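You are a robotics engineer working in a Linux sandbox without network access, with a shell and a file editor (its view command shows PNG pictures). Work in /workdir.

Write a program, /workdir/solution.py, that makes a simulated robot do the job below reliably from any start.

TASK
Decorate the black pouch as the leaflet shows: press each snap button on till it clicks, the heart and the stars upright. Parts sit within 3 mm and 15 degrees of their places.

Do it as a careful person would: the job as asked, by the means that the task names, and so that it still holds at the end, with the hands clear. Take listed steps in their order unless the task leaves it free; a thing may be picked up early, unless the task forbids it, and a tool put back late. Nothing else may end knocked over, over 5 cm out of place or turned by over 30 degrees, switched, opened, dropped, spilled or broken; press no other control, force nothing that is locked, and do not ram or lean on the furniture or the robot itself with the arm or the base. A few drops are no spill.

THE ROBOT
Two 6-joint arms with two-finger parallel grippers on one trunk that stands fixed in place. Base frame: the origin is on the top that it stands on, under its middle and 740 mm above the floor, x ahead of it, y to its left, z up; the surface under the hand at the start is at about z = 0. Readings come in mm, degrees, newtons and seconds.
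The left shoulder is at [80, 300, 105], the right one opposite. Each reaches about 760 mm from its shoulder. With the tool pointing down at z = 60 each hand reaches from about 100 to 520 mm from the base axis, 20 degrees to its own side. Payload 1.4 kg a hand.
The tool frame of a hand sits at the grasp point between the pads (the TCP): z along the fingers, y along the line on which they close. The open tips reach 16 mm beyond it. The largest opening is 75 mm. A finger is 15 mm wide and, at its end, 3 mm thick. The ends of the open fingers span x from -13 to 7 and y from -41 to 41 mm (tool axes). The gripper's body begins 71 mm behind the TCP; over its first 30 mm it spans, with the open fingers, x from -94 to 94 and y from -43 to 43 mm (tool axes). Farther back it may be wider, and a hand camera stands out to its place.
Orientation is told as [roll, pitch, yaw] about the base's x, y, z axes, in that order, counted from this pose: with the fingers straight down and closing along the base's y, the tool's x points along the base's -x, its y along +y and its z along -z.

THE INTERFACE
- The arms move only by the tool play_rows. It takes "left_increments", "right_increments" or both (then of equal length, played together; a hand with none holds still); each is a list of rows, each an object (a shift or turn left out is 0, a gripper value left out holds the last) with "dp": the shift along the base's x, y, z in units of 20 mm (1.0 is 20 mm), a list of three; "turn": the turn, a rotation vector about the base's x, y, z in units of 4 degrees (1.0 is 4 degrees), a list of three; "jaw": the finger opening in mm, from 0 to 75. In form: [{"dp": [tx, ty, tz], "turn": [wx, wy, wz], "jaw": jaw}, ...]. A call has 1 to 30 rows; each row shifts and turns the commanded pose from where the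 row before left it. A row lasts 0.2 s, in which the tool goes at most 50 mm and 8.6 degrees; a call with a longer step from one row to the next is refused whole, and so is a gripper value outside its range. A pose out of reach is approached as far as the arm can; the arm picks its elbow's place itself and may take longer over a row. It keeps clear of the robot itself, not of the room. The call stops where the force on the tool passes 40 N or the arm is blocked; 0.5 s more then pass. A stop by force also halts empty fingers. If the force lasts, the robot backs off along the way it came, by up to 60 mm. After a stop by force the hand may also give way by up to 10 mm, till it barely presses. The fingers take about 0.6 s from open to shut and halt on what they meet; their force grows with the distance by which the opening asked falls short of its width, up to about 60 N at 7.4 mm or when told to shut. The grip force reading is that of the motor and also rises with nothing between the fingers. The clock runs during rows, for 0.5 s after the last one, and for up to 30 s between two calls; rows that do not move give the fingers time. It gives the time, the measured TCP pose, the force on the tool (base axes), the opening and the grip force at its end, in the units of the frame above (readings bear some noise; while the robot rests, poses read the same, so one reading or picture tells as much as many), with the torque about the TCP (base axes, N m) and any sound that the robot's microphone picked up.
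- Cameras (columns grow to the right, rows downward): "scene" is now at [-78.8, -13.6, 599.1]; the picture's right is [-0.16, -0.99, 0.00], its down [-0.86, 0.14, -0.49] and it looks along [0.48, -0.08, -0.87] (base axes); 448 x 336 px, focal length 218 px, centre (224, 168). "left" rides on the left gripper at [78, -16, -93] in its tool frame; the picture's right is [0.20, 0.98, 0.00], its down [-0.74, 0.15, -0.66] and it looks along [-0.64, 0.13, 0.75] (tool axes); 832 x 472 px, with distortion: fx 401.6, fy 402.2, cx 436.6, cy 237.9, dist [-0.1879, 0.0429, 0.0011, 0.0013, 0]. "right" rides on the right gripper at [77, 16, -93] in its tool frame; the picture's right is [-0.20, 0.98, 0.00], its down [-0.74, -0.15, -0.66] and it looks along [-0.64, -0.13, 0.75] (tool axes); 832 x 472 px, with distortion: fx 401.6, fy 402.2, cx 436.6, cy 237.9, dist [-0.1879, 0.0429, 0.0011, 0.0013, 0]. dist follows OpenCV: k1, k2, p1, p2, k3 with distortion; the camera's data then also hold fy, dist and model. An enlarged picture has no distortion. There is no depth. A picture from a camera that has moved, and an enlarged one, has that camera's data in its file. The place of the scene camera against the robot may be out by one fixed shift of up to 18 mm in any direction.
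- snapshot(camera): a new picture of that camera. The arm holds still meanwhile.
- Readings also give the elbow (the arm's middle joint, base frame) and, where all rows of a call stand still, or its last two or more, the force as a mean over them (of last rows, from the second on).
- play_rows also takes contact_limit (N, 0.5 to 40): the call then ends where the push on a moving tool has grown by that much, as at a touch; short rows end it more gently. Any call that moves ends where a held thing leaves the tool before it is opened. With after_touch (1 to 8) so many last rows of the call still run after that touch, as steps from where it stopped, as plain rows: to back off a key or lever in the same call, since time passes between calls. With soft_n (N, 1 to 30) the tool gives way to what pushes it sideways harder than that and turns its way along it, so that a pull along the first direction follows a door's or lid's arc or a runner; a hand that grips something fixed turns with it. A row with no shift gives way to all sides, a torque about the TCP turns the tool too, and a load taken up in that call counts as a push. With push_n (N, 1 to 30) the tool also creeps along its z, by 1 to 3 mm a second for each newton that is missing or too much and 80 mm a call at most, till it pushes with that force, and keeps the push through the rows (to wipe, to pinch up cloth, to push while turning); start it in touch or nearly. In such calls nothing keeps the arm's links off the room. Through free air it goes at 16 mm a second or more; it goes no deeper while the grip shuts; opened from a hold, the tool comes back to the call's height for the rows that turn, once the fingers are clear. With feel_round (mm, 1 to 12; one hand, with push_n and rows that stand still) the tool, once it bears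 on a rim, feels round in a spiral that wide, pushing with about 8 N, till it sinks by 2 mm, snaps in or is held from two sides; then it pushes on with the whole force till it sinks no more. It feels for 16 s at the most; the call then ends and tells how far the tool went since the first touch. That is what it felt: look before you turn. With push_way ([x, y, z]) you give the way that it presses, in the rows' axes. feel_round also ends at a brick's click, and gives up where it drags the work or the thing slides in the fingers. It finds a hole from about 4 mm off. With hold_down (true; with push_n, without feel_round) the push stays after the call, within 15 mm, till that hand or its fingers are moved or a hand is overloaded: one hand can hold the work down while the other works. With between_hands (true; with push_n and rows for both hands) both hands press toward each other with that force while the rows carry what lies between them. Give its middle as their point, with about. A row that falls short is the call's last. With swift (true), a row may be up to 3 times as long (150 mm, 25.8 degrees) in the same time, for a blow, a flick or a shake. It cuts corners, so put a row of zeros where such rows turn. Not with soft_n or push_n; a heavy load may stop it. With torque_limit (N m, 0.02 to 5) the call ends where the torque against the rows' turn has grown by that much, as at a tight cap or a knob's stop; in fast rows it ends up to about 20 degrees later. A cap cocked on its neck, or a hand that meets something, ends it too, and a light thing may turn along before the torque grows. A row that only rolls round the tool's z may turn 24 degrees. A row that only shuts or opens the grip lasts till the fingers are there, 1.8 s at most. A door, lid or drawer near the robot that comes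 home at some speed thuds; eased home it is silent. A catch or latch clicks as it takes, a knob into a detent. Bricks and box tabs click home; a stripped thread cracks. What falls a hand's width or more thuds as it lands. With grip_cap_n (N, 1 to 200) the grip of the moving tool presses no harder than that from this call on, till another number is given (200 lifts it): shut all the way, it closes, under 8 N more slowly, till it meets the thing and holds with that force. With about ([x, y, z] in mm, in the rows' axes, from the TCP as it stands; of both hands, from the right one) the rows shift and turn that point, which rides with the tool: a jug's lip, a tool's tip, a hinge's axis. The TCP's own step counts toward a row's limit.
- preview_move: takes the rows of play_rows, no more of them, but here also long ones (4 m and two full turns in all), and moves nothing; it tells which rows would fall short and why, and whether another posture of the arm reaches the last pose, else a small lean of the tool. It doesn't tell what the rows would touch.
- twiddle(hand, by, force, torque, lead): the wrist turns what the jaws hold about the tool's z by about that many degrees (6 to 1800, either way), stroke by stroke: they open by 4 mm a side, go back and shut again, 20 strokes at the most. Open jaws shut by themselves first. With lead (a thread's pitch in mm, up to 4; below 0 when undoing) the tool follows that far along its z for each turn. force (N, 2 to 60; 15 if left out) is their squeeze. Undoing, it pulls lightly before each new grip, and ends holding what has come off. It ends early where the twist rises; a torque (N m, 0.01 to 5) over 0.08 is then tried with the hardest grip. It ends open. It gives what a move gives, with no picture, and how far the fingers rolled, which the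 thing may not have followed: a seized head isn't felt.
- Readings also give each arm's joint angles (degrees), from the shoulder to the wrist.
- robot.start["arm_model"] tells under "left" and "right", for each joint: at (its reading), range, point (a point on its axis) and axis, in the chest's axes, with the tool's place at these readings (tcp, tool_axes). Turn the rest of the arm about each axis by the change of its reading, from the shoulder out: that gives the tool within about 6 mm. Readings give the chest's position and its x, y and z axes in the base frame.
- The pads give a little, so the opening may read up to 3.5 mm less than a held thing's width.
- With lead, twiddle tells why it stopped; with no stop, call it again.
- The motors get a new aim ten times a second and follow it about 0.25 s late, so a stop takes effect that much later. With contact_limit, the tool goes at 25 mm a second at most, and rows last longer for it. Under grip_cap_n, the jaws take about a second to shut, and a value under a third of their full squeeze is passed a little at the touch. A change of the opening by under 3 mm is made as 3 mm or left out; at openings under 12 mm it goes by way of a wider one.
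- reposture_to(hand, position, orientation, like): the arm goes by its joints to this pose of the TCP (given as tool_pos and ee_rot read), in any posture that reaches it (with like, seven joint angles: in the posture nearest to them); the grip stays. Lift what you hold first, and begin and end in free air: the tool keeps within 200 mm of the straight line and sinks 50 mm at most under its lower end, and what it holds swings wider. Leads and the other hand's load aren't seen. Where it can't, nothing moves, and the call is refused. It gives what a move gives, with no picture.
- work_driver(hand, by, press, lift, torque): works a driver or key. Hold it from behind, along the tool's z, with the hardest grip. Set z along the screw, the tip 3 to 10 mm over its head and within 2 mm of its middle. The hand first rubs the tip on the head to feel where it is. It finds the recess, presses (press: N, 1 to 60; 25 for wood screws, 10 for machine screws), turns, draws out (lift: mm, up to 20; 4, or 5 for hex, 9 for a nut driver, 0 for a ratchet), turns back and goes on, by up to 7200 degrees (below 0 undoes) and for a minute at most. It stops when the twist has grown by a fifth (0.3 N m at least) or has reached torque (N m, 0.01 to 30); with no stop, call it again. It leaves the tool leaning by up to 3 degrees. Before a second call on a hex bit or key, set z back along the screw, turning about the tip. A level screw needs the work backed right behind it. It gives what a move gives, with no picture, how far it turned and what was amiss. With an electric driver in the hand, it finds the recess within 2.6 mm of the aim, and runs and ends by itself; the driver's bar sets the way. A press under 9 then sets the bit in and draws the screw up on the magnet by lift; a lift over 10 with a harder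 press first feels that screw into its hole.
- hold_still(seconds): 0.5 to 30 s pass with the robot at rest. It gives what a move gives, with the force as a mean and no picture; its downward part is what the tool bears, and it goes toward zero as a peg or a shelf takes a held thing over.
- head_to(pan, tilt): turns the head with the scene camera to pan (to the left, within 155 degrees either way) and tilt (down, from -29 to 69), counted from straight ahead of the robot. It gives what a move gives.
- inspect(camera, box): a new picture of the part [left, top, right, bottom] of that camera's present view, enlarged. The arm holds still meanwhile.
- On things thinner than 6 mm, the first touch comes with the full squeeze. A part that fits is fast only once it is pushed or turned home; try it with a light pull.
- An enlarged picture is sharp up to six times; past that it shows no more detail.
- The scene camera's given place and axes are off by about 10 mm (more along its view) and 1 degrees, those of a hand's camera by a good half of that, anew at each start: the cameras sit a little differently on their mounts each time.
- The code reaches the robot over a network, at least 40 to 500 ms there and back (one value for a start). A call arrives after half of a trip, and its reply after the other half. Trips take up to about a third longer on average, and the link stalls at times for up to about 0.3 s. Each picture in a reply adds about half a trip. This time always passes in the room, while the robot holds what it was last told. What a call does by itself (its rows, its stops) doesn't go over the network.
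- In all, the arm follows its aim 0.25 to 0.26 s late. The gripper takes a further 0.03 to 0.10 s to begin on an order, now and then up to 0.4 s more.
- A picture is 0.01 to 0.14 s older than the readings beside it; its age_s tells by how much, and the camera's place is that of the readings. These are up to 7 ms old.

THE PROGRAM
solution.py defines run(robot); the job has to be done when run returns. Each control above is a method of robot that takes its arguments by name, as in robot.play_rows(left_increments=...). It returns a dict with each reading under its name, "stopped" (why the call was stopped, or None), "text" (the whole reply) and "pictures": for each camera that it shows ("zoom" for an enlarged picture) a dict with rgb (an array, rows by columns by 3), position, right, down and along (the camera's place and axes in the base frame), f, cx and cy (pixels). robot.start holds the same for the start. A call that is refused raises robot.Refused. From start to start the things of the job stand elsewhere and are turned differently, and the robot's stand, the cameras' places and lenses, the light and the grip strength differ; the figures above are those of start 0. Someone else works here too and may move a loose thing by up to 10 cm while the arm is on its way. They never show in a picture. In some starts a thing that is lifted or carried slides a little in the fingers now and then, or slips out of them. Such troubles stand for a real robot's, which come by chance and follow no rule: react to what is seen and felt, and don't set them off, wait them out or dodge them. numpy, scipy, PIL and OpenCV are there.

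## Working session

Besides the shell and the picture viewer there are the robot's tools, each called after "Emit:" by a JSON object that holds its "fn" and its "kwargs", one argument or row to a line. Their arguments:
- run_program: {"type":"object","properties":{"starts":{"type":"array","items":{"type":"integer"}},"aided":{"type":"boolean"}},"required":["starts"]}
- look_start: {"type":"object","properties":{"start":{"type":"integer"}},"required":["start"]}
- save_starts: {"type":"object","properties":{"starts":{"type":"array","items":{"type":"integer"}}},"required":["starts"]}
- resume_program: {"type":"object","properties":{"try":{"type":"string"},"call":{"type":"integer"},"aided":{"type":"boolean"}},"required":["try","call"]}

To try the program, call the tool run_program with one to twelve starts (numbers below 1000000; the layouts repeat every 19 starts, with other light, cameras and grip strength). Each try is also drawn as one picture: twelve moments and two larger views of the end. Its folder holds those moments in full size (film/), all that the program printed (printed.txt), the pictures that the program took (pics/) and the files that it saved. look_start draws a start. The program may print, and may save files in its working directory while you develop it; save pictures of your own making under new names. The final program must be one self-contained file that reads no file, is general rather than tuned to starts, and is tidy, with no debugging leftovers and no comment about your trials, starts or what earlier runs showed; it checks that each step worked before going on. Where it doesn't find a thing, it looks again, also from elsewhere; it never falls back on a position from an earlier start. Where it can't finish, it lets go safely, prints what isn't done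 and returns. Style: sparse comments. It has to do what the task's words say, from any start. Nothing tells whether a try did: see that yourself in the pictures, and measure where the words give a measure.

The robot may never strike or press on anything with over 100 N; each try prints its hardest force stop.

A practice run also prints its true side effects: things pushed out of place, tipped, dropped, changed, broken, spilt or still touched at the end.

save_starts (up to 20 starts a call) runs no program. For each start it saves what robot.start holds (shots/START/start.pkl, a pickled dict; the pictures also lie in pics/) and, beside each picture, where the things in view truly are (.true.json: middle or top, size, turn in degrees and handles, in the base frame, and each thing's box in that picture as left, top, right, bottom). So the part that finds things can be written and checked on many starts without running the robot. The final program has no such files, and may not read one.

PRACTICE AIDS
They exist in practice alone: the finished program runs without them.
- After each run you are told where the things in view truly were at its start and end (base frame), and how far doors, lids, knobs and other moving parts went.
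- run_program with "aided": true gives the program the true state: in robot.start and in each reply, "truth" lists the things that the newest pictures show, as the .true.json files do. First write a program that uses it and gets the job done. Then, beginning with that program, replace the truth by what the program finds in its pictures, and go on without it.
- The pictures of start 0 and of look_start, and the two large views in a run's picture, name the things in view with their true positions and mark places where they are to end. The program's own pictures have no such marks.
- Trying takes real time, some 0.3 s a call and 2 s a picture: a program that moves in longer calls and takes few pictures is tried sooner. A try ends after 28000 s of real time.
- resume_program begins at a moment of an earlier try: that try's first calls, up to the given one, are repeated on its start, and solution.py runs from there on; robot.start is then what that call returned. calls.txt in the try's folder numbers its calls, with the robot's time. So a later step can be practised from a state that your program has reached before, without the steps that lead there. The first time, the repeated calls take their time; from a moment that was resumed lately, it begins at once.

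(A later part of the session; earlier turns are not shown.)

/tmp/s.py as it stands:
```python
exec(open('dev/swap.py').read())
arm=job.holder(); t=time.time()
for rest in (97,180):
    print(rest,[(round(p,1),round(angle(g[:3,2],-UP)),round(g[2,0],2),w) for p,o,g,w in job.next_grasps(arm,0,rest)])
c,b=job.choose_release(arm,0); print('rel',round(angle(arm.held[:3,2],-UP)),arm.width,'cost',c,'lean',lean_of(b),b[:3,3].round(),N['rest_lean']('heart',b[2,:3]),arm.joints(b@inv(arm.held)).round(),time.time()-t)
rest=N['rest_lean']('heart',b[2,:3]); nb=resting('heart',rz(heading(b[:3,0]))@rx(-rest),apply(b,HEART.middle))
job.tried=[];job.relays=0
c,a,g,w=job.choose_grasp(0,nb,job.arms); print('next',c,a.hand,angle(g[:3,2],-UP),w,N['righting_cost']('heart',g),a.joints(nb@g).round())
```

Emit:
{"fn": "run_program", "kwargs": {
  "starts": [112,114,7,93,94,95,96,97,98,99,6,37],
  "aided": true
}}

```text
start 112: the program ran to its end; ended at 622 s after 409 calls; force stops 0; side effects: none; picture: runs/051_start112/film.png
truly, at the start (base frame, mm): leather pouch middle [315.0, -95.0, 7.0], turned -45.0 degrees; round snap button middle [86.0, -82.0, 8.0], turned 136.0 degrees; star snap button middle [247.0, 193.0, 6.0], turned -81.0 degrees; round snap button middle [253.0, 52.0, 8.0], turned 67.0 degrees; round snap button middle [101.0, 162.0, 8.0], turned -99.0 degrees; round snap button middle [410.0, -38.0, 8.0], turned -108.0 degrees; round snap button middle [297.0, -289.0, 8.0], turned 73.0 degrees; round snap button middle [448.0, -89.0, 8.0], turned 19.0 degrees; heart snap button middle [419.0, -343.0, 7.0], turned -4.0 degrees; star snap button middle [467.0, -146.0, 6.0], turned -156.0 degrees; round snap button middle [559.0, -224.0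, 8.0], turned -28.0 degrees; button board middle [463.0, -258.0, 6.0], turned -45.0 degrees; spare snap button middle [479.0, -242.0, 17.0], turned -45.0 degrees; spare snap button middle [137.0, 100.0, 17.0], turned -45.0 degrees; button board middle [152.0, 53.0, 6.0], turned -45.0 degrees; leaflet middle [532.0, 57.0, 133.0], turned -38.0 degrees
truly, at the end (base frame, mm): leather pouch middle [316.0, -96.0, 7.0], turned -46.0 degrees; round snap button middle [365.0, -95.0, 23.0], turned 126.0 degrees; star snap button middle [271.0, -99.0, 21.0], turned 26.0 degrees; round snap button middle [253.0, -52.0, 23.0], turned 7.0 degrees; round snap button middle [358.0, -160.0, 23.0], turned -33.0 degrees; round snap button middle [319.0, -47.0, 23.0], turned -65.0 degrees; round snap button middle [285.0, -43.0, 23.0], turned 119.0 degrees; round snap button middle [369.0, -128.0, 23.0], turned 119.0 degrees; heart snap button middle [318.0, -95.0, 22.0], turned -47.0 degrees; star snap button middle [312.0, -141.0, 21.0], turned -117.0 degrees; round snap button middle [347.0, -66.0, 23.0], turned -162.0 degrees; spare snap button middle [137.0, 100.0, 17.0], turned -45.0 degrees; button board middle [152.0, 53.0, 6.0], turned -45.0 degrees; leaflet middle [532.0, 57.0, 133.0], turned -38.0 degrees
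Setback: the right arm fell short of a pose.
All ten buttons snapped in.
setbacks [(9, 'the right arm fell short of a pose')]

start 114: the program ran to its end; ended at 718 s after 458 calls; force stops 0; side effects: none; picture: runs/051_start114/film.png
truly, at the start (base frame, mm): leather pouch middle [305.0, -140.0, 7.0], turned -90.0 degrees; round snap button middle [158.0, -61.0, 8.0], turned -96.0 degrees; round snap button middle [361.0, 221.0, 8.0], turned -23.0 degrees; round snap button middle [132.0, 99.0, 8.0], turned -82.0 degrees; round snap button middle [391.0, -320.0, 8.0], turned -21.0 degrees; round snap button middle [301.0, -464.0, 8.0], turned 30.0 degrees; heart snap button middle [422.0, -219.0, 7.0], turned 46.0 degrees; star snap button middle [434.0, -395.0, 6.0], turned 123.0 degrees; round snap button middle [191.0, -157.0, 8.0], turned 96.0 degrees; spare snap button middle [318.0, -360.0, 17.0], turned -90.0 degrees; button board middle [295.0, -360.0, 6.0], turned -90.0 degrees; leaflet middle [584.0, -135.0, 133.0], turned -91.0 degrees; button board middle [295.0, 80.0, 6.0], turned -90.0 degrees; suede tassel middle [649.0, -470.0, 305.0], turned -96.0 degrees; suede tassel middle [649.0, -560.0, 305.0], turned -91.0 degrees; pompom keyring middle [649.0, 560.0, 309.0], turned -84.0 degrees
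truly, at the end (base frame, mm): leather pouch middle [306.0, -139.0, 7.0], turned -90.0 degrees; round snap button middle [342.0, -172.0, 23.0], turned -133.0 degrees; star snap button middle [272.0, -113.0, 21.0], turned -162.0 degrees; round snap button middle [291.0, -64.0, 23.0], turned 39.0 degrees; round snap button middle [292.0, -215.0, 23.0], turned -154.0 degrees; round snap button middle [342.0, -106.0, 23.0], turned -173.0 degrees; round snap button middle [321.0, -80.0, 23.0], turned -22.0 degrees; round snap button middle [322.0, -199.0, 23.0], turned 101.0 degrees; heart snap button middle [308.0, -139.0, 22.0], turned -92.0 degrees; star snap button middle [273.0, -168.0, 21.0], turned -90.0 degrees; button board middle [295.0, -360.0, 6.0], turned -90.0 degrees; spare snap button middle [318.0, -360.0, 17.0], turned -90.0 degrees
Setback: the heart button doesn't lie as it did.
All ten buttons snapped in.
setbacks [(0, "the heart button doesn't lie as it did")]

start 7: the program ran to its end; ended at 882 s after 490 calls; force stops 0; side effects: none; picture: runs/051_start7/film.png
truly, at the start (base frame, mm): leather pouch middle [305.0, 160.0, 7.0], turned -90.0 degrees; round snap button middle [376.0, 304.0, 8.0], turned 40.0 degrees; star snap button middle [272.0, 295.0, 12.0], turned 5.0 degrees; round snap button middle [184.0, 479.0, 8.0], turned -67.0 degrees; round snap button middle [407.0, 109.0, 8.0], turned 107.0 degrees; round snap button middle [444.0, 242.0, 8.0], turned -115.0 degrees; round snap button middle [407.0, -103.0, 8.0], turned 111.0 degrees; heart snap button middle [473.0, -142.0, 7.0], turned 113.0 degrees; star snap button middle [182.0, 109.0, 6.0], turned -131.0 degrees; round snap button middle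 [375.0, -190.0, 8.0], turned 114.0 degrees; button board middle [287.0, 381.0, 6.0], turned -86.0 degrees; leaflet middle [587.0, 115.0, 133.0], turned -90.0 degrees; spare snap button middle [318.0, -60.0, 17.0], turned -90.0 degrees; button board middle [295.0, -60.0, 6.0], turned -90.0 degrees; suede tassel middle [649.0, -170.0, 305.0], turned -96.0 degrees
truly, at the end (base frame, mm): leather pouch middle [305.0, 159.0, 7.0], turned -90.0 degrees; round snap button middle [340.0, 126.0, 23.0], turned 20.0 degrees; star snap button middle [270.0, 133.0, 21.0], turned -20.0 degrees; round snap button middle [290.0, 235.0, 23.0], turned -122.0 degrees; round snap button middle [290.0, 84.0, 23.0], turned -65.0 degrees; round snap button middle [341.0, 192.0, 23.0], turned 142.0 degrees; round snap button middle [320.0, 219.0, 23.0], turned -27.0 degrees; round snap button middle [320.0, 100.0, 23.0], turned -176.0 degrees; heart snap button middle [307.0, 159.0, 22.0], turned -90.0 degrees; star snap button middle [269.0, 187.0, 21.0], turned 127.0 degrees; round snap button middle [348.0, 159.0, 23.0], turned -104.0 degrees; scrap tray middle [215.0, -565.0, 11.0], turned -90.0 degrees; button board middle [287.0, 381.0, 6.0], turned -86.0 degrees; spare snap button middle [306.0, 426.0, 17.0], turned -86.0 degrees
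Setback: the star button has slipped.
Setback: the left arm stopped: stopped in row 3 (left hand): the held thing left the tool; the commanded pose is now the measured one.
All ten buttons snapped in.
setbacks [(1, 'the star button has slipped'), (6, 'e held thing left the tool; the commanded pose is now the measured one')]

start 93: the program ran to its end; ended at 693 s after 383 calls; force stops 0; side effects: none; picture: runs/051_start93/film.png
truly, at the start (base frame, mm): leather pouch middle [315.0, -95.0, 7.0], turned -45.0 degrees; round snap button middle [86.0, -82.0, 8.0], turned 136.0 degrees; star snap button middle [247.0, 193.0, 6.0], turned -81.0 degrees; round snap button middle [253.0, 52.0, 8.0], turned 67.0 degrees; round snap button middle [101.0, 162.0, 8.0], turned -99.0 degrees; round snap button middle [410.0, -38.0, 8.0], turned -108.0 degrees; round snap button middle [297.0, -289.0, 8.0], turned 73.0 degrees; round snap button middle [448.0, -89.0, 8.0], turned 19.0 degrees; heart snap button middle [419.0, -343.0, 7.0], turned -4.0 degrees; star snap button middle [467.0, -146.0, 6.0], turned -156.0 degrees; button board middle [463.0, -258.0, 6.0], turned -45.0 degrees; spare snap button middle [479.0, -242.0, 17.0], turned -45.0 degrees; spare snap button middle [137.0, 100.0, 17.0], turned -45.0 degrees; button board middle [152.0, 53.0, 6.0], turned -45.0 degrees; leaflet middle [532.0, 57.0, 133.0], turned -38.0 degrees
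truly, at the end (base frame, mm): leather pouch middle [316.0, -97.0, 7.0], turned -45.0 degrees; round snap button middle [364.0, -95.0, 23.0], turned 141.0 degrees; star snap button middle [272.0, -100.0, 21.0], turned -43.0 degrees; round snap button middle [252.0, -54.0, 23.0], turned -18.0 degrees; round snap button middle [358.0, -161.0, 23.0], turned -112.0 degrees; round snap button middle [318.0, -48.0, 23.0], turned -30.0 degrees; round snap button middle [284.0, -44.0, 23.0], turned 117.0 degrees; round snap button middle [368.0, -128.0, 23.0], turned 116.0 degrees; heart snap button middle [317.0, -95.0, 22.0], turned -46.0 degrees; star snap button middle [312.0, -142.0, 21.0], turned -116.0 degrees; round snap button middle [346.0, -66.0, 23.0], turned 106.0 degrees; spare snap button middle [137.0, 100.0, 17.0], turned -45.0 degrees; button board middle [152.0, 53.0, 6.0], turned -45.0 degrees; leaflet middle [532.0, 57.0, 133.0], turned -38.0 degrees
All ten buttons snapped in.
setbacks []

start 94: the program ran to its end; ended at 691 s after 384 calls; force stops 0; side effects: none; picture: runs/051_start94/film.png
truly, at the start (base frame, mm): leather pouch middle [262.0, -156.0, 7.0], turned -77.0 degrees; round snap button middle [157.0, 42.0, 8.0], turned 95.0 degrees; star snap button middle [59.0, 64.0, 6.0], turned -80.0 degrees; round snap button middle [152.0, 0.0, 8.0], turned -95.0 degrees; round snap button middle [155.0, 101.0, 8.0], turned -164.0 degrees; round snap button middle [420.0, -49.0, 8.0], turned 61.0 degrees; round snap button middle [379.0, -186.0, 8.0], turned -121.0 degrees; round snap button middle [409.0, -303.0, 8.0], turned 161.0 degrees; star snap button middle [393.0, -450.0, 6.0], turned -33.0 degrees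; spare snap button middle [318.0, -360.0, 17.0], turned -90.0 degrees; button board middle [295.0, -360.0, 6.0], turned -90.0 degrees; spare snap button middle [318.0, 124.0, 17.0], turned -90.0 degrees; button board middle [295.0, 80.0, 6.0], turned -90.0 degrees; leaflet middle [568.0, -52.0, 133.0], turned -86.0 degrees; suede tassel middle [649.0, -470.0, 305.0], turned -96.0 degrees; suede tassel middle [649.0, -560.0, 305.0], turned -91.0 degrees
truly, at the end (base frame, mm): leather pouch middle [262.0, -157.0, 7.0], turned -77.0 degrees; round snap button middle [304.0, -181.0, 23.0], turned 72.0 degrees; star snap button middle [222.0, -136.0, 21.0], turned -7.0 degrees; round snap button middle [231.0, -86.0, 23.0], turned -135.0 degrees; round snap button middle [264.0, -233.0, 23.0], turned 174.0 degrees; round snap button middle [289.0, -117.0, 23.0], turned -86.0 degrees; round snap button middle [263.0, -95.0, 23.0], turned -89.0 degrees; round snap button middle [290.0, -212.0, 23.0], turned -142.0 degrees; heart snap button middle [264.0, -156.0, 22.0], turned -77.0 degrees; star snap button middle [234.0, -190.0, 21.0], turned -5.0 degrees; round snap button middle [304.0, -147.0, 23.0], turned -76.0 degrees; button board middle [295.0, -360.0, 6.0], turned -90.0 degrees
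All ten buttons snapped in.
setbacks []

start 95: the program ran to its end; ended at 610 s after 369 calls; force stops 0; side effects: none; picture: runs/051_start95/film.png
truly, at the start (base frame, mm): leather pouch middle [305.0, -140.0, 7.0], turned -90.0 degrees; round snap button middle [361.0, 221.0, 8.0], turned -23.0 degrees; round snap button middle [132.0, 99.0, 8.0], turned -82.0 degrees; round snap button middle [391.0, -320.0, 8.0], turned -21.0 degrees; round snap button middle [301.0, -464.0, 8.0], turned 30.0 degrees; heart snap button middle [422.0, -219.0, 7.0], turned 46.0 degrees; star snap button middle [434.0, -395.0, 6.0], turned 123.0 degrees; spare snap button middle [318.0, -360.0, 17.0], turned -90.0 degrees; button board middle [295.0, -360.0, 6.0], turned -90.0 degrees; leaflet middle [584.0, -135.0, 133.0], turned -91.0 degrees; button board middle [295.0, 80.0, 6.0], turned -90.0 degrees; suede tassel middle [649.0, -470.0, 305.0], turned -96.0 degrees; suede tassel middle [649.0, -560.0, 305.0], turned -91.0 degrees
truly, at the end (base frame, mm): leather pouch middle [306.0, -140.0, 7.0], turned -90.0 degrees; round snap button middle [292.0, -215.0, 23.0], turned -132.0 degrees; round snap button middle [322.0, -200.0, 23.0], turned 100.0 degrees; star snap button middle [272.0, -169.0, 21.0], turned -163.0 degrees; button board middle [295.0, -360.0, 6.0], turned -90.0 degrees
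All ten buttons snapped in.
setbacks []

start 96: the program ran to its end; ended at 624 s after 401 calls; force stops 0; side effects: none; picture: runs/051_start96/film.png
truly, at the start (base frame, mm): leather pouch middle [338.0, 126.0, 7.0], turned -178.0 degrees; round snap button middle [167.0, 286.0, 8.0], turned 18.0 degrees; star snap button middle [464.0, 343.0, 6.0], turned 117.0 degrees; round snap button middle [178.0, -242.0, 8.0], turned 53.0 degrees; round snap button middle [416.0, -251.0, 8.0], turned -63.0 degrees; heart snap button middle [186.0, -121.0, 7.0], turned -93.0 degrees; star snap button middle [410.0, -92.0, 6.0], turned 109.0 degrees; spare snap button middle [318.0, 324.0, 17.0], turned -90.0 degrees; button board middle [295.0, 280.0, 6.0], turned -90.0 degrees; button board middle [295.0, -160.0, 6.0], turned -90.0 degrees; suede tassel middle [649.0, -270.0, 305.0], turned -96.0 degrees; suede tassel middle [649.0, -360.0, 305.0], turned -91.0 degrees; suede tassel middle [649.0, -450.0, 305.0], turned -86.0 degrees; leaflet middle [586.0, -1.0, 133.0], turned -88.0 degrees; scrap tray middle [215.0, -665.0, 11.0], turned -90.0 degrees
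truly, at the end (base frame, mm): leather pouch middle [339.0, 126.0, 7.0], turned -179.0 degrees; star snap button middle [309.0, 160.0, 21.0], turned 109.0 degrees; round snap button middle [414.0, 142.0, 23.0], turned 6.0 degrees; round snap button middle [263.0, 139.0, 23.0], turned -67.0 degrees; round snap button middle [373.0, 91.0, 23.0], turned -153.0 degrees; round snap button middle [399.0, 112.0, 23.0], turned 110.0 degrees; round snap button middle [279.0, 110.0, 23.0], turned -8.0 degrees; heart snap button middle [339.0, 124.0, 22.0], turned -178.0 degrees; star snap button middle [365.0, 161.0, 21.0], turned 109.0 degrees; round snap button middle [340.0, 83.0, 23.0], turned 48.0 degrees; button board middle [295.0, 280.0, 6.0], turned -90.0 degrees
All ten buttons snapped in.
setbacks []

start 97: the program ran to its end; ended at 654 s after 387 calls; force stops 0; side effects: none; picture: runs/051_start97/film.png
truly, at the start (base frame, mm): leather pouch middle [255.0, 210.0, 7.0], turned -90.0 degrees; round snap button middle [119.0, 223.0, 8.0], turned -94.0 degrees; star snap button middle [105.0, 458.0, 6.0], turned 108.0 degrees; round snap button middle [360.0, 456.0, 8.0], turned -10.0 degrees; round snap button middle [337.0, 362.0, 8.0], turned 116.0 degrees; round snap button middle [350.0, -108.0, 8.0], turned -175.0 degrees; round snap button middle [337.0, -4.0, 8.0], turned 17.0 degrees; heart snap button middle [154.0, 15.0, 7.0], turned 6.0 degrees; star snap button middle [143.0, -77.0, 6.0], turned -124.0 degrees; round snap button middle [115.0, 145.0, 8.0], turned 79.0 degrees; leaflet middle [520.0, 243.0, 133.0], turned -89.0 degrees; button board middle [245.0, 430.0, 6.0], turned -90.0 degrees; suede tassel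 middle [599.0, -210.0, 305.0], turned -91.0 degrees; suede tassel middle [599.0, -120.0, 305.0], turned -96.0 degrees; spare snap button middle [268.0, -10.0, 17.0], turned -90.0 degrees; button board middle [245.0, -10.0, 6.0], turned -90.0 degrees
truly, at the end (base frame, mm): leather pouch middle [343.0, 224.0, 7.0], turned -88.0 degrees; round snap button middle [380.0, 192.0, 23.0], turned 175.0 degrees; star snap button middle [306.0, 252.0, 21.0], turned 58.0 degrees; round snap button middle [326.0, 299.0, 23.0], turned -64.0 degrees; round snap button middle [330.0, 149.0, 23.0], turned 116.0 degrees; round snap button middle [378.0, 258.0, 23.0], turned -150.0 degrees; round snap button middle [356.0, 285.0, 23.0], turned -140.0 degrees; round snap button middle [360.0, 165.0, 23.0], turned -2.0 degrees; heart snap button middle [345.0, 224.0, 22.0], turned -87.0 degrees; star snap button middle [310.0, 195.0, 21.0], turned -88.0 degrees; round snap button middle [386.0, 226.0, 23.0], turned 44.0 degrees; scrap tray middle [165.0, -515.0, 11.0], turned -90.0 degrees; button board middle [245.0, 430.0, 6.0], turned -90.0 degrees; spare snap button middle [268.0, 474.0, 17.0], turned -90.0 degrees
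All ten buttons snapped in.
setbacks []

start 98: the program ran to its end; ended at 591 s after 395 calls; force stops 0; side effects: none; picture: runs/051_start98/film.png
truly, at the start (base frame, mm): leather pouch middle [275.0, 86.0, 7.0], turned 92.0 degrees; round snap button middle [165.0, 152.0, 8.0], turned -20.0 degrees; round snap button middle [426.0, 319.0, 8.0], turned 16.0 degrees; round snap button middle [395.0, -123.0, 8.0], turned 180.0 degrees; round snap button middle [110.0, -171.0, 8.0], turned 87.0 degrees; heart snap button middle [409.0, -229.0, 7.0], turned -153.0 degrees; star snap button middle [193.0, -241.0, 6.0], turned -90.0 degrees; spare snap button middle [318.0, 324.0, 17.0], turned -90.0 degrees; button board middle [295.0, 280.0, 6.0], turned -90.0 degrees; button board middle [295.0, -160.0, 6.0], turned -90.0 degrees; suede tassel middle [649.0, -270.0, 305.0], turned -96.0 degrees; suede tassel middle [649.0, -360.0, 305.0], turned -91.0 degrees; leaflet middle [569.0, 15.0, 133.0], turned -97.0 degrees; suede tassel middle [649.0, -450.0, 305.0], turned -86.0 degrees; scrap tray middle [215.0, -665.0, 11.0], turned -90.0 degrees
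truly, at the end (base frame, mm): leather pouch middle [275.0, 86.0, 7.0], turned 93.0 degrees; round snap button middle [238.0, 118.0, 23.0], turned 2.0 degrees; star snap button middle [310.0, 60.0, 21.0], turned 92.0 degrees; round snap button middle [294.0, 12.0, 23.0], turned -177.0 degrees; round snap button middle [287.0, 162.0, 23.0], turned -166.0 degrees; round snap button middle [241.0, 52.0, 23.0], turned -53.0 degrees; round snap button middle [263.0, 26.0, 23.0], turned 92.0 degrees; round snap button middle [258.0, 145.0, 23.0], turned -145.0 degrees; heart snap button middle [273.0, 86.0, 22.0], turned 85.0 degrees; star snap button middle [309.0, 117.0, 21.0], turned 21.0 degrees; round snap button middle [232.0, 84.0, 23.0], turned -105.0 degrees; button board middle [295.0, 280.0, 6.0], turned -90.0 degrees; spare snap button middle [318.0, 324.0, 17.0], turned -90.0 degrees
All ten buttons snapped in.
setbacks []

start 99: the program ran to its end; ended at 598 s after 396 calls; force stops 0; side effects: none; picture: runs/051_start99/film.png
truly, at the start (base frame, mm): leather pouch middle [305.0, 160.0, 7.0], turned -90.0 degrees; star snap button middle [423.0, 239.0, 6.0], turned 178.0 degrees; round snap button middle [392.0, 400.0, 8.0], turned 75.0 degrees; round snap button middle [414.0, 295.0, 8.0], turned 15.0 degrees; round snap button middle [196.0, 23.0, 8.0], turned -85.0 degrees; round snap button middle [141.0, 178.0, 8.0], turned 83.0 degrees; heart snap button middle [417.0, 0.0, 7.0], turned -157.0 degrees; star snap button middle [105.0, 103.0, 6.0], turned 44.0 degrees; round snap button middle [207.0, -97.0, 8.0], turned 82.0 degrees; button board middle [295.0, 380.0, 6.0], turned -90.0 degrees; spare snap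 button middle [318.0, 424.0, 17.0], turned -90.0 degrees; leaflet middle [566.0, 135.0, 133.0], turned -94.0 degrees; spare snap button middle [318.0, -60.0, 17.0], turned -90.0 degrees; button board middle [295.0, -60.0, 6.0], turned -90.0 degrees; suede tassel middle [649.0, -260.0, 305.0], turned -91.0 degrees; suede tassel middle [649.0, -170.0, 305.0], turned -96.0 degrees
truly, at the end (base frame, mm): leather pouch middle [307.0, 159.0, 7.0], turned -90.0 degrees; star snap button middle [273.0, 130.0, 21.0], turned -161.0 degrees; round snap button middle [292.0, 234.0, 23.0], turned -98.0 degrees; round snap button middle [293.0, 84.0, 23.0], turned 37.0 degrees; round snap button middle [342.0, 192.0, 23.0], turned -111.0 degrees; round snap button middle [322.0, 219.0, 23.0], turned -30.0 degrees; round snap button middle [323.0, 100.0, 23.0], turned 81.0 degrees; heart snap button middle [309.0, 159.0, 22.0], turned -90.0 degrees; star snap button middle [271.0, 188.0, 21.0], turned 55.0 degrees; round snap button middle [350.0, 159.0, 23.0], turned 85.0 degrees; button board middle [295.0, 380.0, 6.0], turned -90.0 degrees
All ten buttons snapped in.
setbacks []

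start 6: the program ran to its end; ended at 616 s after 388 calls; force stops 0; side effects: none; picture: runs/051_start6/film.png
truly, at the start (base frame, mm): leather pouch middle [346.0, 88.0, 7.0], turned -95.0 degrees; round snap button middle [149.0, 209.0, 8.0], turned -162.0 degrees; star snap button middle [387.0, 399.0, 6.0], turned 74.0 degrees; round snap button middle [401.0, 307.0, 8.0], turned 105.0 degrees; round snap button middle [170.0, -71.0, 8.0], turned -4.0 degrees; round snap button middle [122.0, -18.0, 8.0], turned 62.0 degrees; heart snap button middle [463.0, -141.0, 7.0], turned 111.0 degrees; star snap button middle [201.0, 183.0, 6.0], turned 153.0 degrees; round snap button middle [216.0, -116.0, 8.0], turned -45.0 degrees; spare snap button middle [318.0, 374.0, 17.0], turned -90.0 degrees; button board middle [295.0, 330.0, 6.0], turned -90.0 degrees; leaflet middle [557.0, 131.0, 133.0], turned -95.0 degrees; spare snap button middle [318.0, -110.0, 17.0], turned -90.0 degrees; button board middle [295.0, -110.0, 6.0], turned -90.0 degrees; suede tassel middle [649.0, -310.0, 305.0], turned -91.0 degrees; suede tassel middle [649.0, -220.0, 305.0], turned -96.0 degrees
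truly, at the end (base frame, mm): leather pouch middle [347.0, 87.0, 7.0], turned -95.0 degrees; round snap button middle [380.0, 51.0, 23.0], turned 102.0 degrees; star snap button middle [315.0, 119.0, 21.0], turned -23.0 degrees; round snap button middle [339.0, 163.0, 23.0], turned -74.0 degrees; round snap button middle [326.0, 13.0, 23.0], turned -129.0 degrees; round snap button middle [386.0, 117.0, 23.0], turned -44.0 degrees; round snap button middle [368.0, 145.0, 23.0], turned 45.0 degrees; round snap button middle [357.0, 26.0, 23.0], turned 147.0 degrees; heart snap button middle [349.0, 87.0, 22.0], turned -95.0 degrees; star snap button middle [309.0, 61.0, 21.0], turned 120.0 degrees; round snap button middle [390.0, 83.0, 23.0], turned -30.0 degrees; button board middle [295.0, 330.0, 6.0], turned -90.0 degrees; spare snap button middle [318.0, 374.0, 17.0], turned -90.0 degrees
All ten buttons snapped in.
setbacks []

start 37: the program ran to its end; ended at 680 s after 456 calls; force stops 0; side effects: none; picture: runs/051_start37/film.png
truly, at the start (base frame, mm): leather pouch middle [262.0, -156.0, 7.0], turned -77.0 degrees; round snap button middle [157.0, 42.0, 8.0], turned 95.0 degrees; star snap button middle [59.0, 64.0, 6.0], turned -80.0 degrees; round snap button middle [152.0, 0.0, 8.0], turned -95.0 degrees; round snap button middle [155.0, 101.0, 8.0], turned -164.0 degrees; round snap button middle [420.0, -49.0, 8.0], turned 61.0 degrees; round snap button middle [379.0, -186.0, 8.0], turned -121.0 degrees; round snap button middle [409.0, -303.0, 8.0], turned 161.0 degrees; star snap button middle [393.0, -450.0, 6.0], turned -33.0 degrees; spare snap button middle [318.0, -360.0, 17.0], turned -90.0 degrees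; button board middle [295.0, -360.0, 6.0], turned -90.0 degrees; button board middle [295.0, 80.0, 6.0], turned -90.0 degrees; leaflet middle [568.0, -52.0, 133.0], turned -86.0 degrees
truly, at the end (base frame, mm): leather pouch middle [264.0, -156.0, 7.0], turned -77.0 degrees; round snap button middle [306.0, -181.0, 23.0], turned 36.0 degrees; star snap button middle [237.0, -191.0, 21.0], turned -79.0 degrees; round snap button middle [233.0, -86.0, 23.0], turned -135.0 degrees; round snap button middle [266.0, -233.0, 23.0], turned 175.0 degrees; round snap button middle [291.0, -116.0, 23.0], turned -106.0 degrees; round snap button middle [265.0, -95.0, 23.0], turned -162.0 degrees; round snap button middle [291.0, -211.0, 23.0], turned -133.0 degrees; heart snap button middle [266.0, -156.0, 22.0], turned -77.0 degrees; star snap button middle [224.0, -135.0, 21.0], turned -5.0 degrees; round snap button middle [306.0, -147.0, 23.0], turned -131.0 degrees; button board middle [295.0, -360.0, 6.0], turned -90.0 degrees
All ten buttons snapped in.
setbacks []
```

```bash
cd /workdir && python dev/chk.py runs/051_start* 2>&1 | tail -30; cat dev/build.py
```

```text
051_start112 10 d<=1.8 z 2113333333 turn [-1, 0, 1] tilt 0 stops 0
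051_start114 10 d<=2.2 z 2113333333 turn [-2, 0, 0] tilt 0 stops 0
051_start37 10 d<=1.6 z 2113333333 turn [0, 0, -2] tilt 0 stops 0
051_start6 10 d<=1.3 z 2113333333 turn [0, 0, -1] tilt 0 stops 0
051_start7 10 d<=2.0 z 2113333333 turn [0, 1, -2] tilt 0 stops 1
051_start93 10 d<=2.0 z 2113333333 turn [-1, 2, 1] tilt 0 stops 0
051_start94 10 d<=2.2 z 2113333333 turn [0, -2, 0] tilt 0 stops 0
051_start95 10 d<=1.4 z 2113333333 turn [0, -2, -1] tilt 0 stops 0
051_start96 10 d<=1.5 z 2113333333 turn [1, 0, 0] tilt 0 stops 0
051_start97 10 d<=1.6 z 2113333333 turn [1, 2, 0] tilt 0 stops 0
051_start98 10 d<=1.4 z 2113333333 turn [-8, -1, 0] tilt 0 stops 0
051_start99 10 d<=1.4 z 2113333333 turn [0, 1, 1] tilt 0 stops 0
"python dev/build.py [experiment]  ->  solution.py; without an experiment the notes are stripped"
import glob,sys,re,ast,builtins,symtable
s=''.join(open(f).read() for f in sorted(glob.glob('src/[a-w]_*.py')))
if len(sys.argv)>1: s+=open('dev/dbg.py').read()+open('dev/%s.py'%sys.argv[1]).read()
else: s=''.join(l for l in s.splitlines(True) if not l.lstrip().startswith('note('))
open('solution.py','w').write(s)
G={}; exec(compile(s,'solution.py','exec'),G)
def walk(t):
    for y in t.get_symbols():
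        if y.is_global() and y.is_referenced() and y.get_name() not in G and not hasattr(builtins,y.get_name()): print('undefined',y.get_name(),'in',t.get_name())
    for c in t.get_children(): walk(c)
walk(symtable.symtable(s,'s','exec'))
T=ast.parse(s); defined={n.name for n in ast.walk(T) if isinstance(n,ast.FunctionDef)}|{n.attr for n in ast.walk(T) if isinstance(n,ast.Attribute) and isinstance(n.ctx,ast.Store)}
for n in ast.walk(T):
    if isinstance(n,ast.Attribute) and isinstance(n.value,ast.Name) and n.value.id in('self','arm','other','view','room') and n.attr not in defined|{'SIZE','likeness','place'}: print('attr?',n.attr,n.lineno)
if len(sys.argv)==1:
    for name in sorted(defined|{k for k in G if k.isupper()}):
        if len(re.findall(r'\b%s\b'%name,s))<2 and name not in('run',): print('unused',name)
print(len(s.splitlines()),'lines')
```

```bash
cd /workdir && cat src/g_arm.py
```

```text
# ---------------------------------------------------------------- an arm with its camera

TRAVEL = 64.0
BARRED = 100.0


class Setback(Exception):
    """A step didn't go as it should; it may be tried again."""


TROUBLES = (Setback, ValueError, cv2.error)


def stance_of(hand, q):
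    """Azimuth and radius of the hand's root, height of the TCP, pitch, sway and roll."""
    *_, root, tool = links(hand, q)
    return np.array([q[0], norm((root - foot(hand))[:2]), tool[2, 3], q[1:4].sum() - 180, q[4], q[5]])


def stance_pose(hand, stance):
    azimuth, radius, height, pitch, sway, roll = stance
    rot = rz(azimuth) @ ry(pitch) @ rx(sway) @ rz(roll) @ DOWN
    place = foot(hand) + rz(azimuth)[:, 0] * radius + rot @ TCP
    return frame(rot, (*place[:2], height))


def detours(a, b):
    """Ways from one stance to another, the plainest first."""
    yield [a, b]
    height = max(a[2], b[2], TRAVEL)
    for radius in (260, 220, 300, 190, 172, 155):
        for ease in (1, 0):
            drawn = [np.array([s[0], radius, height, 0, 0, s[5] * ease]) for s in (a, b)]
            yield [a, (drawn[0] + drawn[1]) / 2, b]
            yield [a, *drawn, b]
    chance = np.random.default_rng(0)
    for _ in range(200):
        aside = chance.normal(0, [22, 50, 15, 8, 4, 20])
        aside[2] = abs(aside[2])
        yield [a, a + aside, b + aside, b]
        yield [a, (a + b) / 2 + aside, b]
        yield [a, *([s[0], 180, height, 0, 0, 0] + aside * [0, 0.5, 3, 2, 2, 3] for s in (a, b)), b]


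def stances_along(stances):
    for a, b in zip(stances, stances[1:]):
        yield from np.linspace(a, b, 4 + int((np.abs(b - a) / [3, 15, 15, 6, 6, 10]).max()))


def between(a, b, t):
    return frame(turn(t * turn_of(b @ inv(a))) @ a[:3, :3], a[:3, 3] + t * (b[:3, 3] - a[:3, 3]))


def rows_along(poses):
    return [{"dp": ((b[:3, 3] - a[:3, 3]) / 20).tolist(), "turn": (turn_of(b @ inv(a)) / 4).tolist()}
            for a, b in zip(poses, poses[1:])]


def squeeze(room, ample, most=10):
    """A cost that grows as some room shrinks from ample to none."""
    return BARRED - room if room < 0 else most * max(0.0, 1 - room / ample) ** 2


class Link:
    """The robot and its latest readings."""

    def __init__(self, robot):
        self.robot, self.state = robot, robot.start
        self.snaps, self.popped = 0, False

    def call(self, control, **arguments):
        try:
            self.state = getattr(self.robot, control)(**arguments)
        except self.robot.Refused as refusal:
            raise Setback(f"a move was refused: {refusal}") from None
        # A stud snaps as it goes home, and pops if it comes out again.
        heard = str(self.state.get("heard"))
        net = heard.count("snap") - heard.count("pop")
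        self.snaps, self.popped = self.snaps + net, net < 0 or (self.popped and net == 0)
        return self.state

    def picture(self, camera, box=None):
        if box is None:
            return View(self.robot.snapshot(camera=camera)["pictures"][camera])
        return View(self.robot.inspect(camera=camera, box=[int(v) for v in box])["pictures"]["zoom"])


class Arm:
    """Poses are true ones unless named read; the errors of the readings are learnt from what the camera sees."""

    def __init__(self, link, room, hand):
        self.link, self.room, self.hand = link, room, hand
        self.errors = np.zeros(8)
        self.sights = []
        self.lens = View(link.robot.start["pictures"][hand])
        self.eye = self.eye_read = inv(self.read()) @ self.lens.pose
        self.balance = np.ones(3)
        self.home = self.neighbour = None
        self.balks, self.setbacks = [], 0
        self.held = self.width = None
        self.surety = 0.0

    def reading(self, name):
        return self.link.state[f"{self.hand}_{name}"]

    def gap(self):
        return self.reading("finger_gap")

    def read(self):
        rot = Rotation.from_euler("xyz", self.reading("ee_rot"), degrees=True).as_matrix()
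        return frame(rot @ DOWN, self.reading("tool_pos"))

    def true(self, q, errors=None):
        errors = self.errors if errors is None else errors
        return shifted(tool_at(self.hand, q + errors[:6]), (*errors[6:], 0))

    def joints(self, pose):
        """What the joints read when the tool is truly at a pose."""
        q = joints_for(self.hand, shifted(pose, (*-self.errors[6:], 0)))
        return None if q is None else q - self.errors[:6]

    def joints_now(self):
        azimuth, shoulder, _, elbow, wrist, sway, roll = self.reading("joint angles")
        q, side = joints_for(self.hand, self.read()), SIDE[self.hand]
        return np.array([-side * azimuth, shoulder, elbow, wrist, side * (sway - 90), side * roll]) if q is None else q

    def pose(self):
        return self.true(self.joints_now())

    def camera(self):
        return self.pose() @ self.eye

    def learn(self, thing, key, flat=False, place=None):
        """Note a thing's pose in the camera's frame: its origin is at the table's height, and it lies
        where it lay at other sights with that key, near the place where the scene camera saw it."""
        self.sights = self.sights[:4] + self.sights[4:][-30:] + [(self.joints_now(), self.eye @ thing, key, flat, place)]

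        def misses(errors):
            out, last = [], {}
            for q, held, key, flat, place in self.sights:
                pose = self.true(q, errors) @ held
                before, last[key] = last.get(key, pose), pose
                out += [pose[2, 3] * (1 if flat else 0.6), *(pose - before)[:2, 3]]
                if flat:
                    out += [*(pose[:2, 2] * 130), (pose[:3, 0] @ before[:3, 1]) * 130]
                if place is not None:
                    out += [*(pose[:2, 3] - place[:2]) * 0.25]
            return np.array(out)

        self.errors = settle(misses, self.errors, [1.5, 2, 2, 2, 2, 2, 12, 12], 1.2, 4)

    # ---- where it can go

    def strain(self, pose, gap=40.0):
        """How ill a pose suits the arm; BARRED or more if it can't or mustn't go there."""
        q = self.joints(pose)
        if q is None:
            return 3 * BARRED
        low, high = JOINT_RANGE[self.hand].T
        cost = squeeze(np.minimum(q - low, high - q).min() - 2, 6) + squeeze(q[2] - 30, 35) + squeeze(q[1] + 42, 8)
        if cost >= BARRED:
            return cost
        centres, radii = bulk(self.hand, q + self.errors[:6], gap)
        centres[:, :2] += self.errors[6:]
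        heights, cluttered = (centres[:, 2] - radii)[:-4], (self.room.at(self.room.open, centres) < radii)[:-4]
        beside = norm(centres[:, None] - self.neighbour[0]) - self.neighbour[1]
        astray = (self.room.at(self.room.outside, centres) + radii)[norm((centres - foot(self.hand))[:, :2]) > 370]
        margin = max([-4.0] + [needed for balk, needed in self.balks if np.abs(q - balk).max() < 14])
        return (cost + squeeze(self_clearance(self.hand, q) - margin, 29, 48) + squeeze(self.room.clearance(centres, radii) - 4, 30)
                + squeeze(heights.min() - 3, 20) + squeeze(heights[cluttered].min(initial=99) - 17, 31, 38)
                + squeeze((beside.min(1) - radii).min() - 25, 40) + squeeze(90 - astray.max(initial=0), 40))

    def reluctance(self):
        """A cost for an arm that keeps failing at the present step."""
        return 12.0 * max(0, self.setbacks - 1)

    def stance(self, pose):
        q = self.joints(pose)
        if q is None:
            raise Setback("a pose is out of reach")
        return stance_of(self.hand, q + self.errors[:6])

    def standing(self, stance):
        return shifted(stance_pose(self.hand, stance), (*self.errors[6:], 0))

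    def raised(self, pose, height=TRAVEL):
        """A pose at least that high over the given one, drawn in or leant where the arm needs it."""
        if pose[2, 3] >= height:
            return pose
        out = unit((pose[:3, 3] - foot(self.hand)) * [1, 1, 0])
        choices = [(abs(inward) / 15 + abs(lean) / 4, frame(turn(lean * np.cross(out, UP)) @ pose[:3, :3], (*(pose[:2, 3] - inward * out[:2]), height)))
                   for inward in (0, 15, 30, -15) for lean in (0, 6, 12, -6)]
        if self.strain(choices[0][1]) < 3:
            return choices[0][1]
        return min(choices, key=lambda choice: choice[0] + self.strain(choice[1]))[1]

    def route(self, goal):
        """The stances by which the hand gets to a goal, and the worst strain on the way beyond that of its ends."""
        ends = max(self.strain(self.pose(), self.gap()), self.strain(goal, self.gap()))
        best = np.inf, None
        for count, stances in enumerate(detours(self.stance(self.pose()), self.stance(goal))):
            worst = 0.0
            for stance in stances_along(stances):
                worst = max(worst, self.strain(self.standing(stance), self.gap()))
                if worst >= best[0] - 1:
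                    break
            else:
                best = worst, stances
            if best[0] < ends + 3 or (count > 15 and best[0] < BARRED / 4):
                break
        return best[1], best[0] if best[0] > ends + 3 else 0.0

    # ---- moving

    def play(self, rows, **options):
        for k in range(0, len(rows), 30):
            snaps = self.link.snaps
            reply = self.link.call("play_rows", **{f"{self.hand}_increments": rows[k:k + 30]}, **options)
            if self.link.snaps > snaps and self.width and not options:
                raise Setback("the held button snapped in before or after the push")
            if reply["stopped"]:
                raise Setback(f"the {self.hand} arm stopped: {reply['stopped']}")
            if "out of reach" in reply["text"]:
                q = self.joints_now()
                self.balks.append((q, min(self_clearance(self.hand, q) + 3, 20)))
                raise Setback(f"the {self.hand} arm fell short of a pose")

    def aims(self, path, step):
        """Read poses along path(t), t from 0 to 1, about step mm apart, easing in and out."""
        marks = [path(t) for t in np.linspace(0, 1, 13)]
        size = max(max(norm(b[:3, 3] - a[:3, 3]) / step, norm(turn_of(b @ inv(a))) / 7) for a, b in zip(marks, marks[1:]))
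        count = max(1, int(np.ceil(12 * size)))
        weights = np.r_[0.4, np.ones(count), 0.4] if count > 2 else np.ones(count)
        joints = [self.joints(path(t)) for t in np.cumsum(weights) / weights.sum()]
        if any(q is None for q in joints):
            raise Setback("a pose is out of reach")
        return [tool_at(self.hand, q) for q in joints]

    def glide(self, goal, step=12.0):
        start = self.pose()
        self.play(rows_along([self.read()] + self.aims(lambda t: between(start, goal, t), step)) + [{}])

    def climb(self, goal):
        """Go up to a pose, anew while the hand stays well below it, as it does after a push."""
        for _ in range(4):
            self.glide(goal)
            if self.pose()[2, 3] > goal[2, 3] - 7:
                return

    def rise(self):
        if self.pose()[2, 3] < TRAVEL - 6:
            self.climb(self.raised(self.pose()))

    def travel(self, goal, jaw=None):
        """Go over everything on the table to a goal, or to the travelling height above it."""
        self.rise()
        stances, worst = self.route(self.raised(goal))
        if worst >= BARRED:
            raise Setback(f"there is no clear way for the {self.hand} arm")
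        poses = [self.read()]
        for a, b in zip(stances, stances[1:]):
            poses += self.aims(lambda t: self.standing(a + t * (b - a)), 32.0)
        rows = rows_along(poses) + [{}]
        if jaw is not None:
            rows[0]["jaw"] = float(jaw)
        self.play(rows)

    def reach(self, goal, near, tries=3):
        """Come at a pose along the fingers, with the same run-up each time, so that the joints' slack is the same.
        near is for each of the tool's axes. Gives the pose at which the hand has met something, or None."""
        shorts = [0.0]
        for k in range(tries):
            start = self.pose()
            aim = goal if k == 0 else between(start, goal, 0.8)
            behind = aim @ frame(None, (0, 0, -9))
            poses = self.aims(lambda t: between(start, behind, t), 12.0) + self.aims(lambda t: between(behind, aim, t), 4.0)
            self.play(rows_along([self.read()] + poses) + [{}])
            end = self.pose()
            miss = (inv(end) @ goal)[:3, 3]
            stalled = k > 0 and sum(shorts) + miss[2] > 9 and miss[2] > 0.6 * shorts[-1]
            shorts.append(miss[2])
            if miss[2] > 1 and (self.reading("wrist_force")[2] > 6 or stalled):
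                self.glide(end @ frame(None, (0, 0, -sum(shorts))))
                return end
            if (np.abs(miss) < near).all():
                break
        return None

    def creep(self, base, height, near, tries=12):
        """Come down to a height over a pose, each joint from the same side every time, so that its slack is
        the same; near is for the tool's x, since trim can see to its y."""
        goal = shifted(base, height * UP)
        low, high, q = self.joints(base), self.joints(shifted(base, 8 * UP)), self.joints(goal)
        if low is None or high is None or q is None:
            raise Setback("a pose is out of reach")
        back = np.sign(high - low) * np.clip(np.abs(high - low), 0.9, 3.0)
        back[[0, 4, 5]] = 0.7, -1.2, 1.5
        for k in range(tries):
            start, now = self.pose(), self.joints_now()
            aim = now + (q - now) * (0.7 if k > 1 else 1)
            lead = self.aims(lambda t: between(start, self.true(aim + back), t), 12.0)
            self.play(rows_along([self.read()] + lead + [tool_at(self.hand, aim + t * back) for t in (1, 0.5, 0.15, 0)]) + [{}])
            miss = np.abs((inv(self.pose()) @ goal)[:3, 3])
            if (miss < np.array([near * (1 + k / 8), 1.5, 1.2 + near])).all():
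                return

    def trim(self, sideways, near=0.12):
        """Shift the fingers along their closing line by the roll alone, which has little slack."""
        goal = self.joints_now()[5] + np.degrees(-sideways / TCP[0])
        for _ in range(5):
            q = self.joints_now()
            if abs(goal - q[5]) < np.degrees(near / TCP[0]):
                return
            self.play(rows_along([tool_at(self.hand, q), tool_at(self.hand, np.r_[q[:5], goal])]))

    def jaw(self, opening):
        self.play([{"jaw": float(opening)}, {}])

    def push(self, force, rows):
        self.play([{}] * rows, push_n=force, push_way=[0, 0, -1])

    def ease(self):
        """Take the load off after a push, which leaves a soft arm's command far below the hand."""
        for _ in range(5):
            force, height = self.reading("wrist_force")[2], self.pose()[2, 3]
            if force < 3:
                return
            self.play([{"dp": [0, 0, min(force, 6) / 15]}, {}])
            if self.pose()[2, 3] > height + 1.5:
                return

    def back_off(self):
        """Go straight back from what lies between the fingers."""
        goal = self.pose() @ frame(None, (0, 0, -20))
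        self.climb(min(goal, shifted(self.pose(), 20 * UP), key=lambda pose: self.strain(pose, self.gap()) >= BARRED))

    def let_go(self):
        """Open before easing off, since pads that still grip can draw a stud out."""
        self.jaw(max(self.width, self.gap()) + 7)
        self.held = self.width = None
        self.ease()
        self.back_off()

    # ---- seeing

    def look(self):
        return self.link.picture(self.hand)

    def zoom(self, point, half):
        """An enlarged picture round a point in the camera's frame, half mm high to each side."""
        lens = self.lens
        size = np.array([lens.size[0] / lens.size[1], 1]) * max(half * lens.f[0] / point[2], lens.size[1] / 12)
        size *= min(1, (lens.size[1] - 2) / 2 / size[1])
        middle = np.clip(lens.project(point), size, lens.size - size)
        return self.link.picture(self.hand, np.r_[middle - size, middle + size])
```

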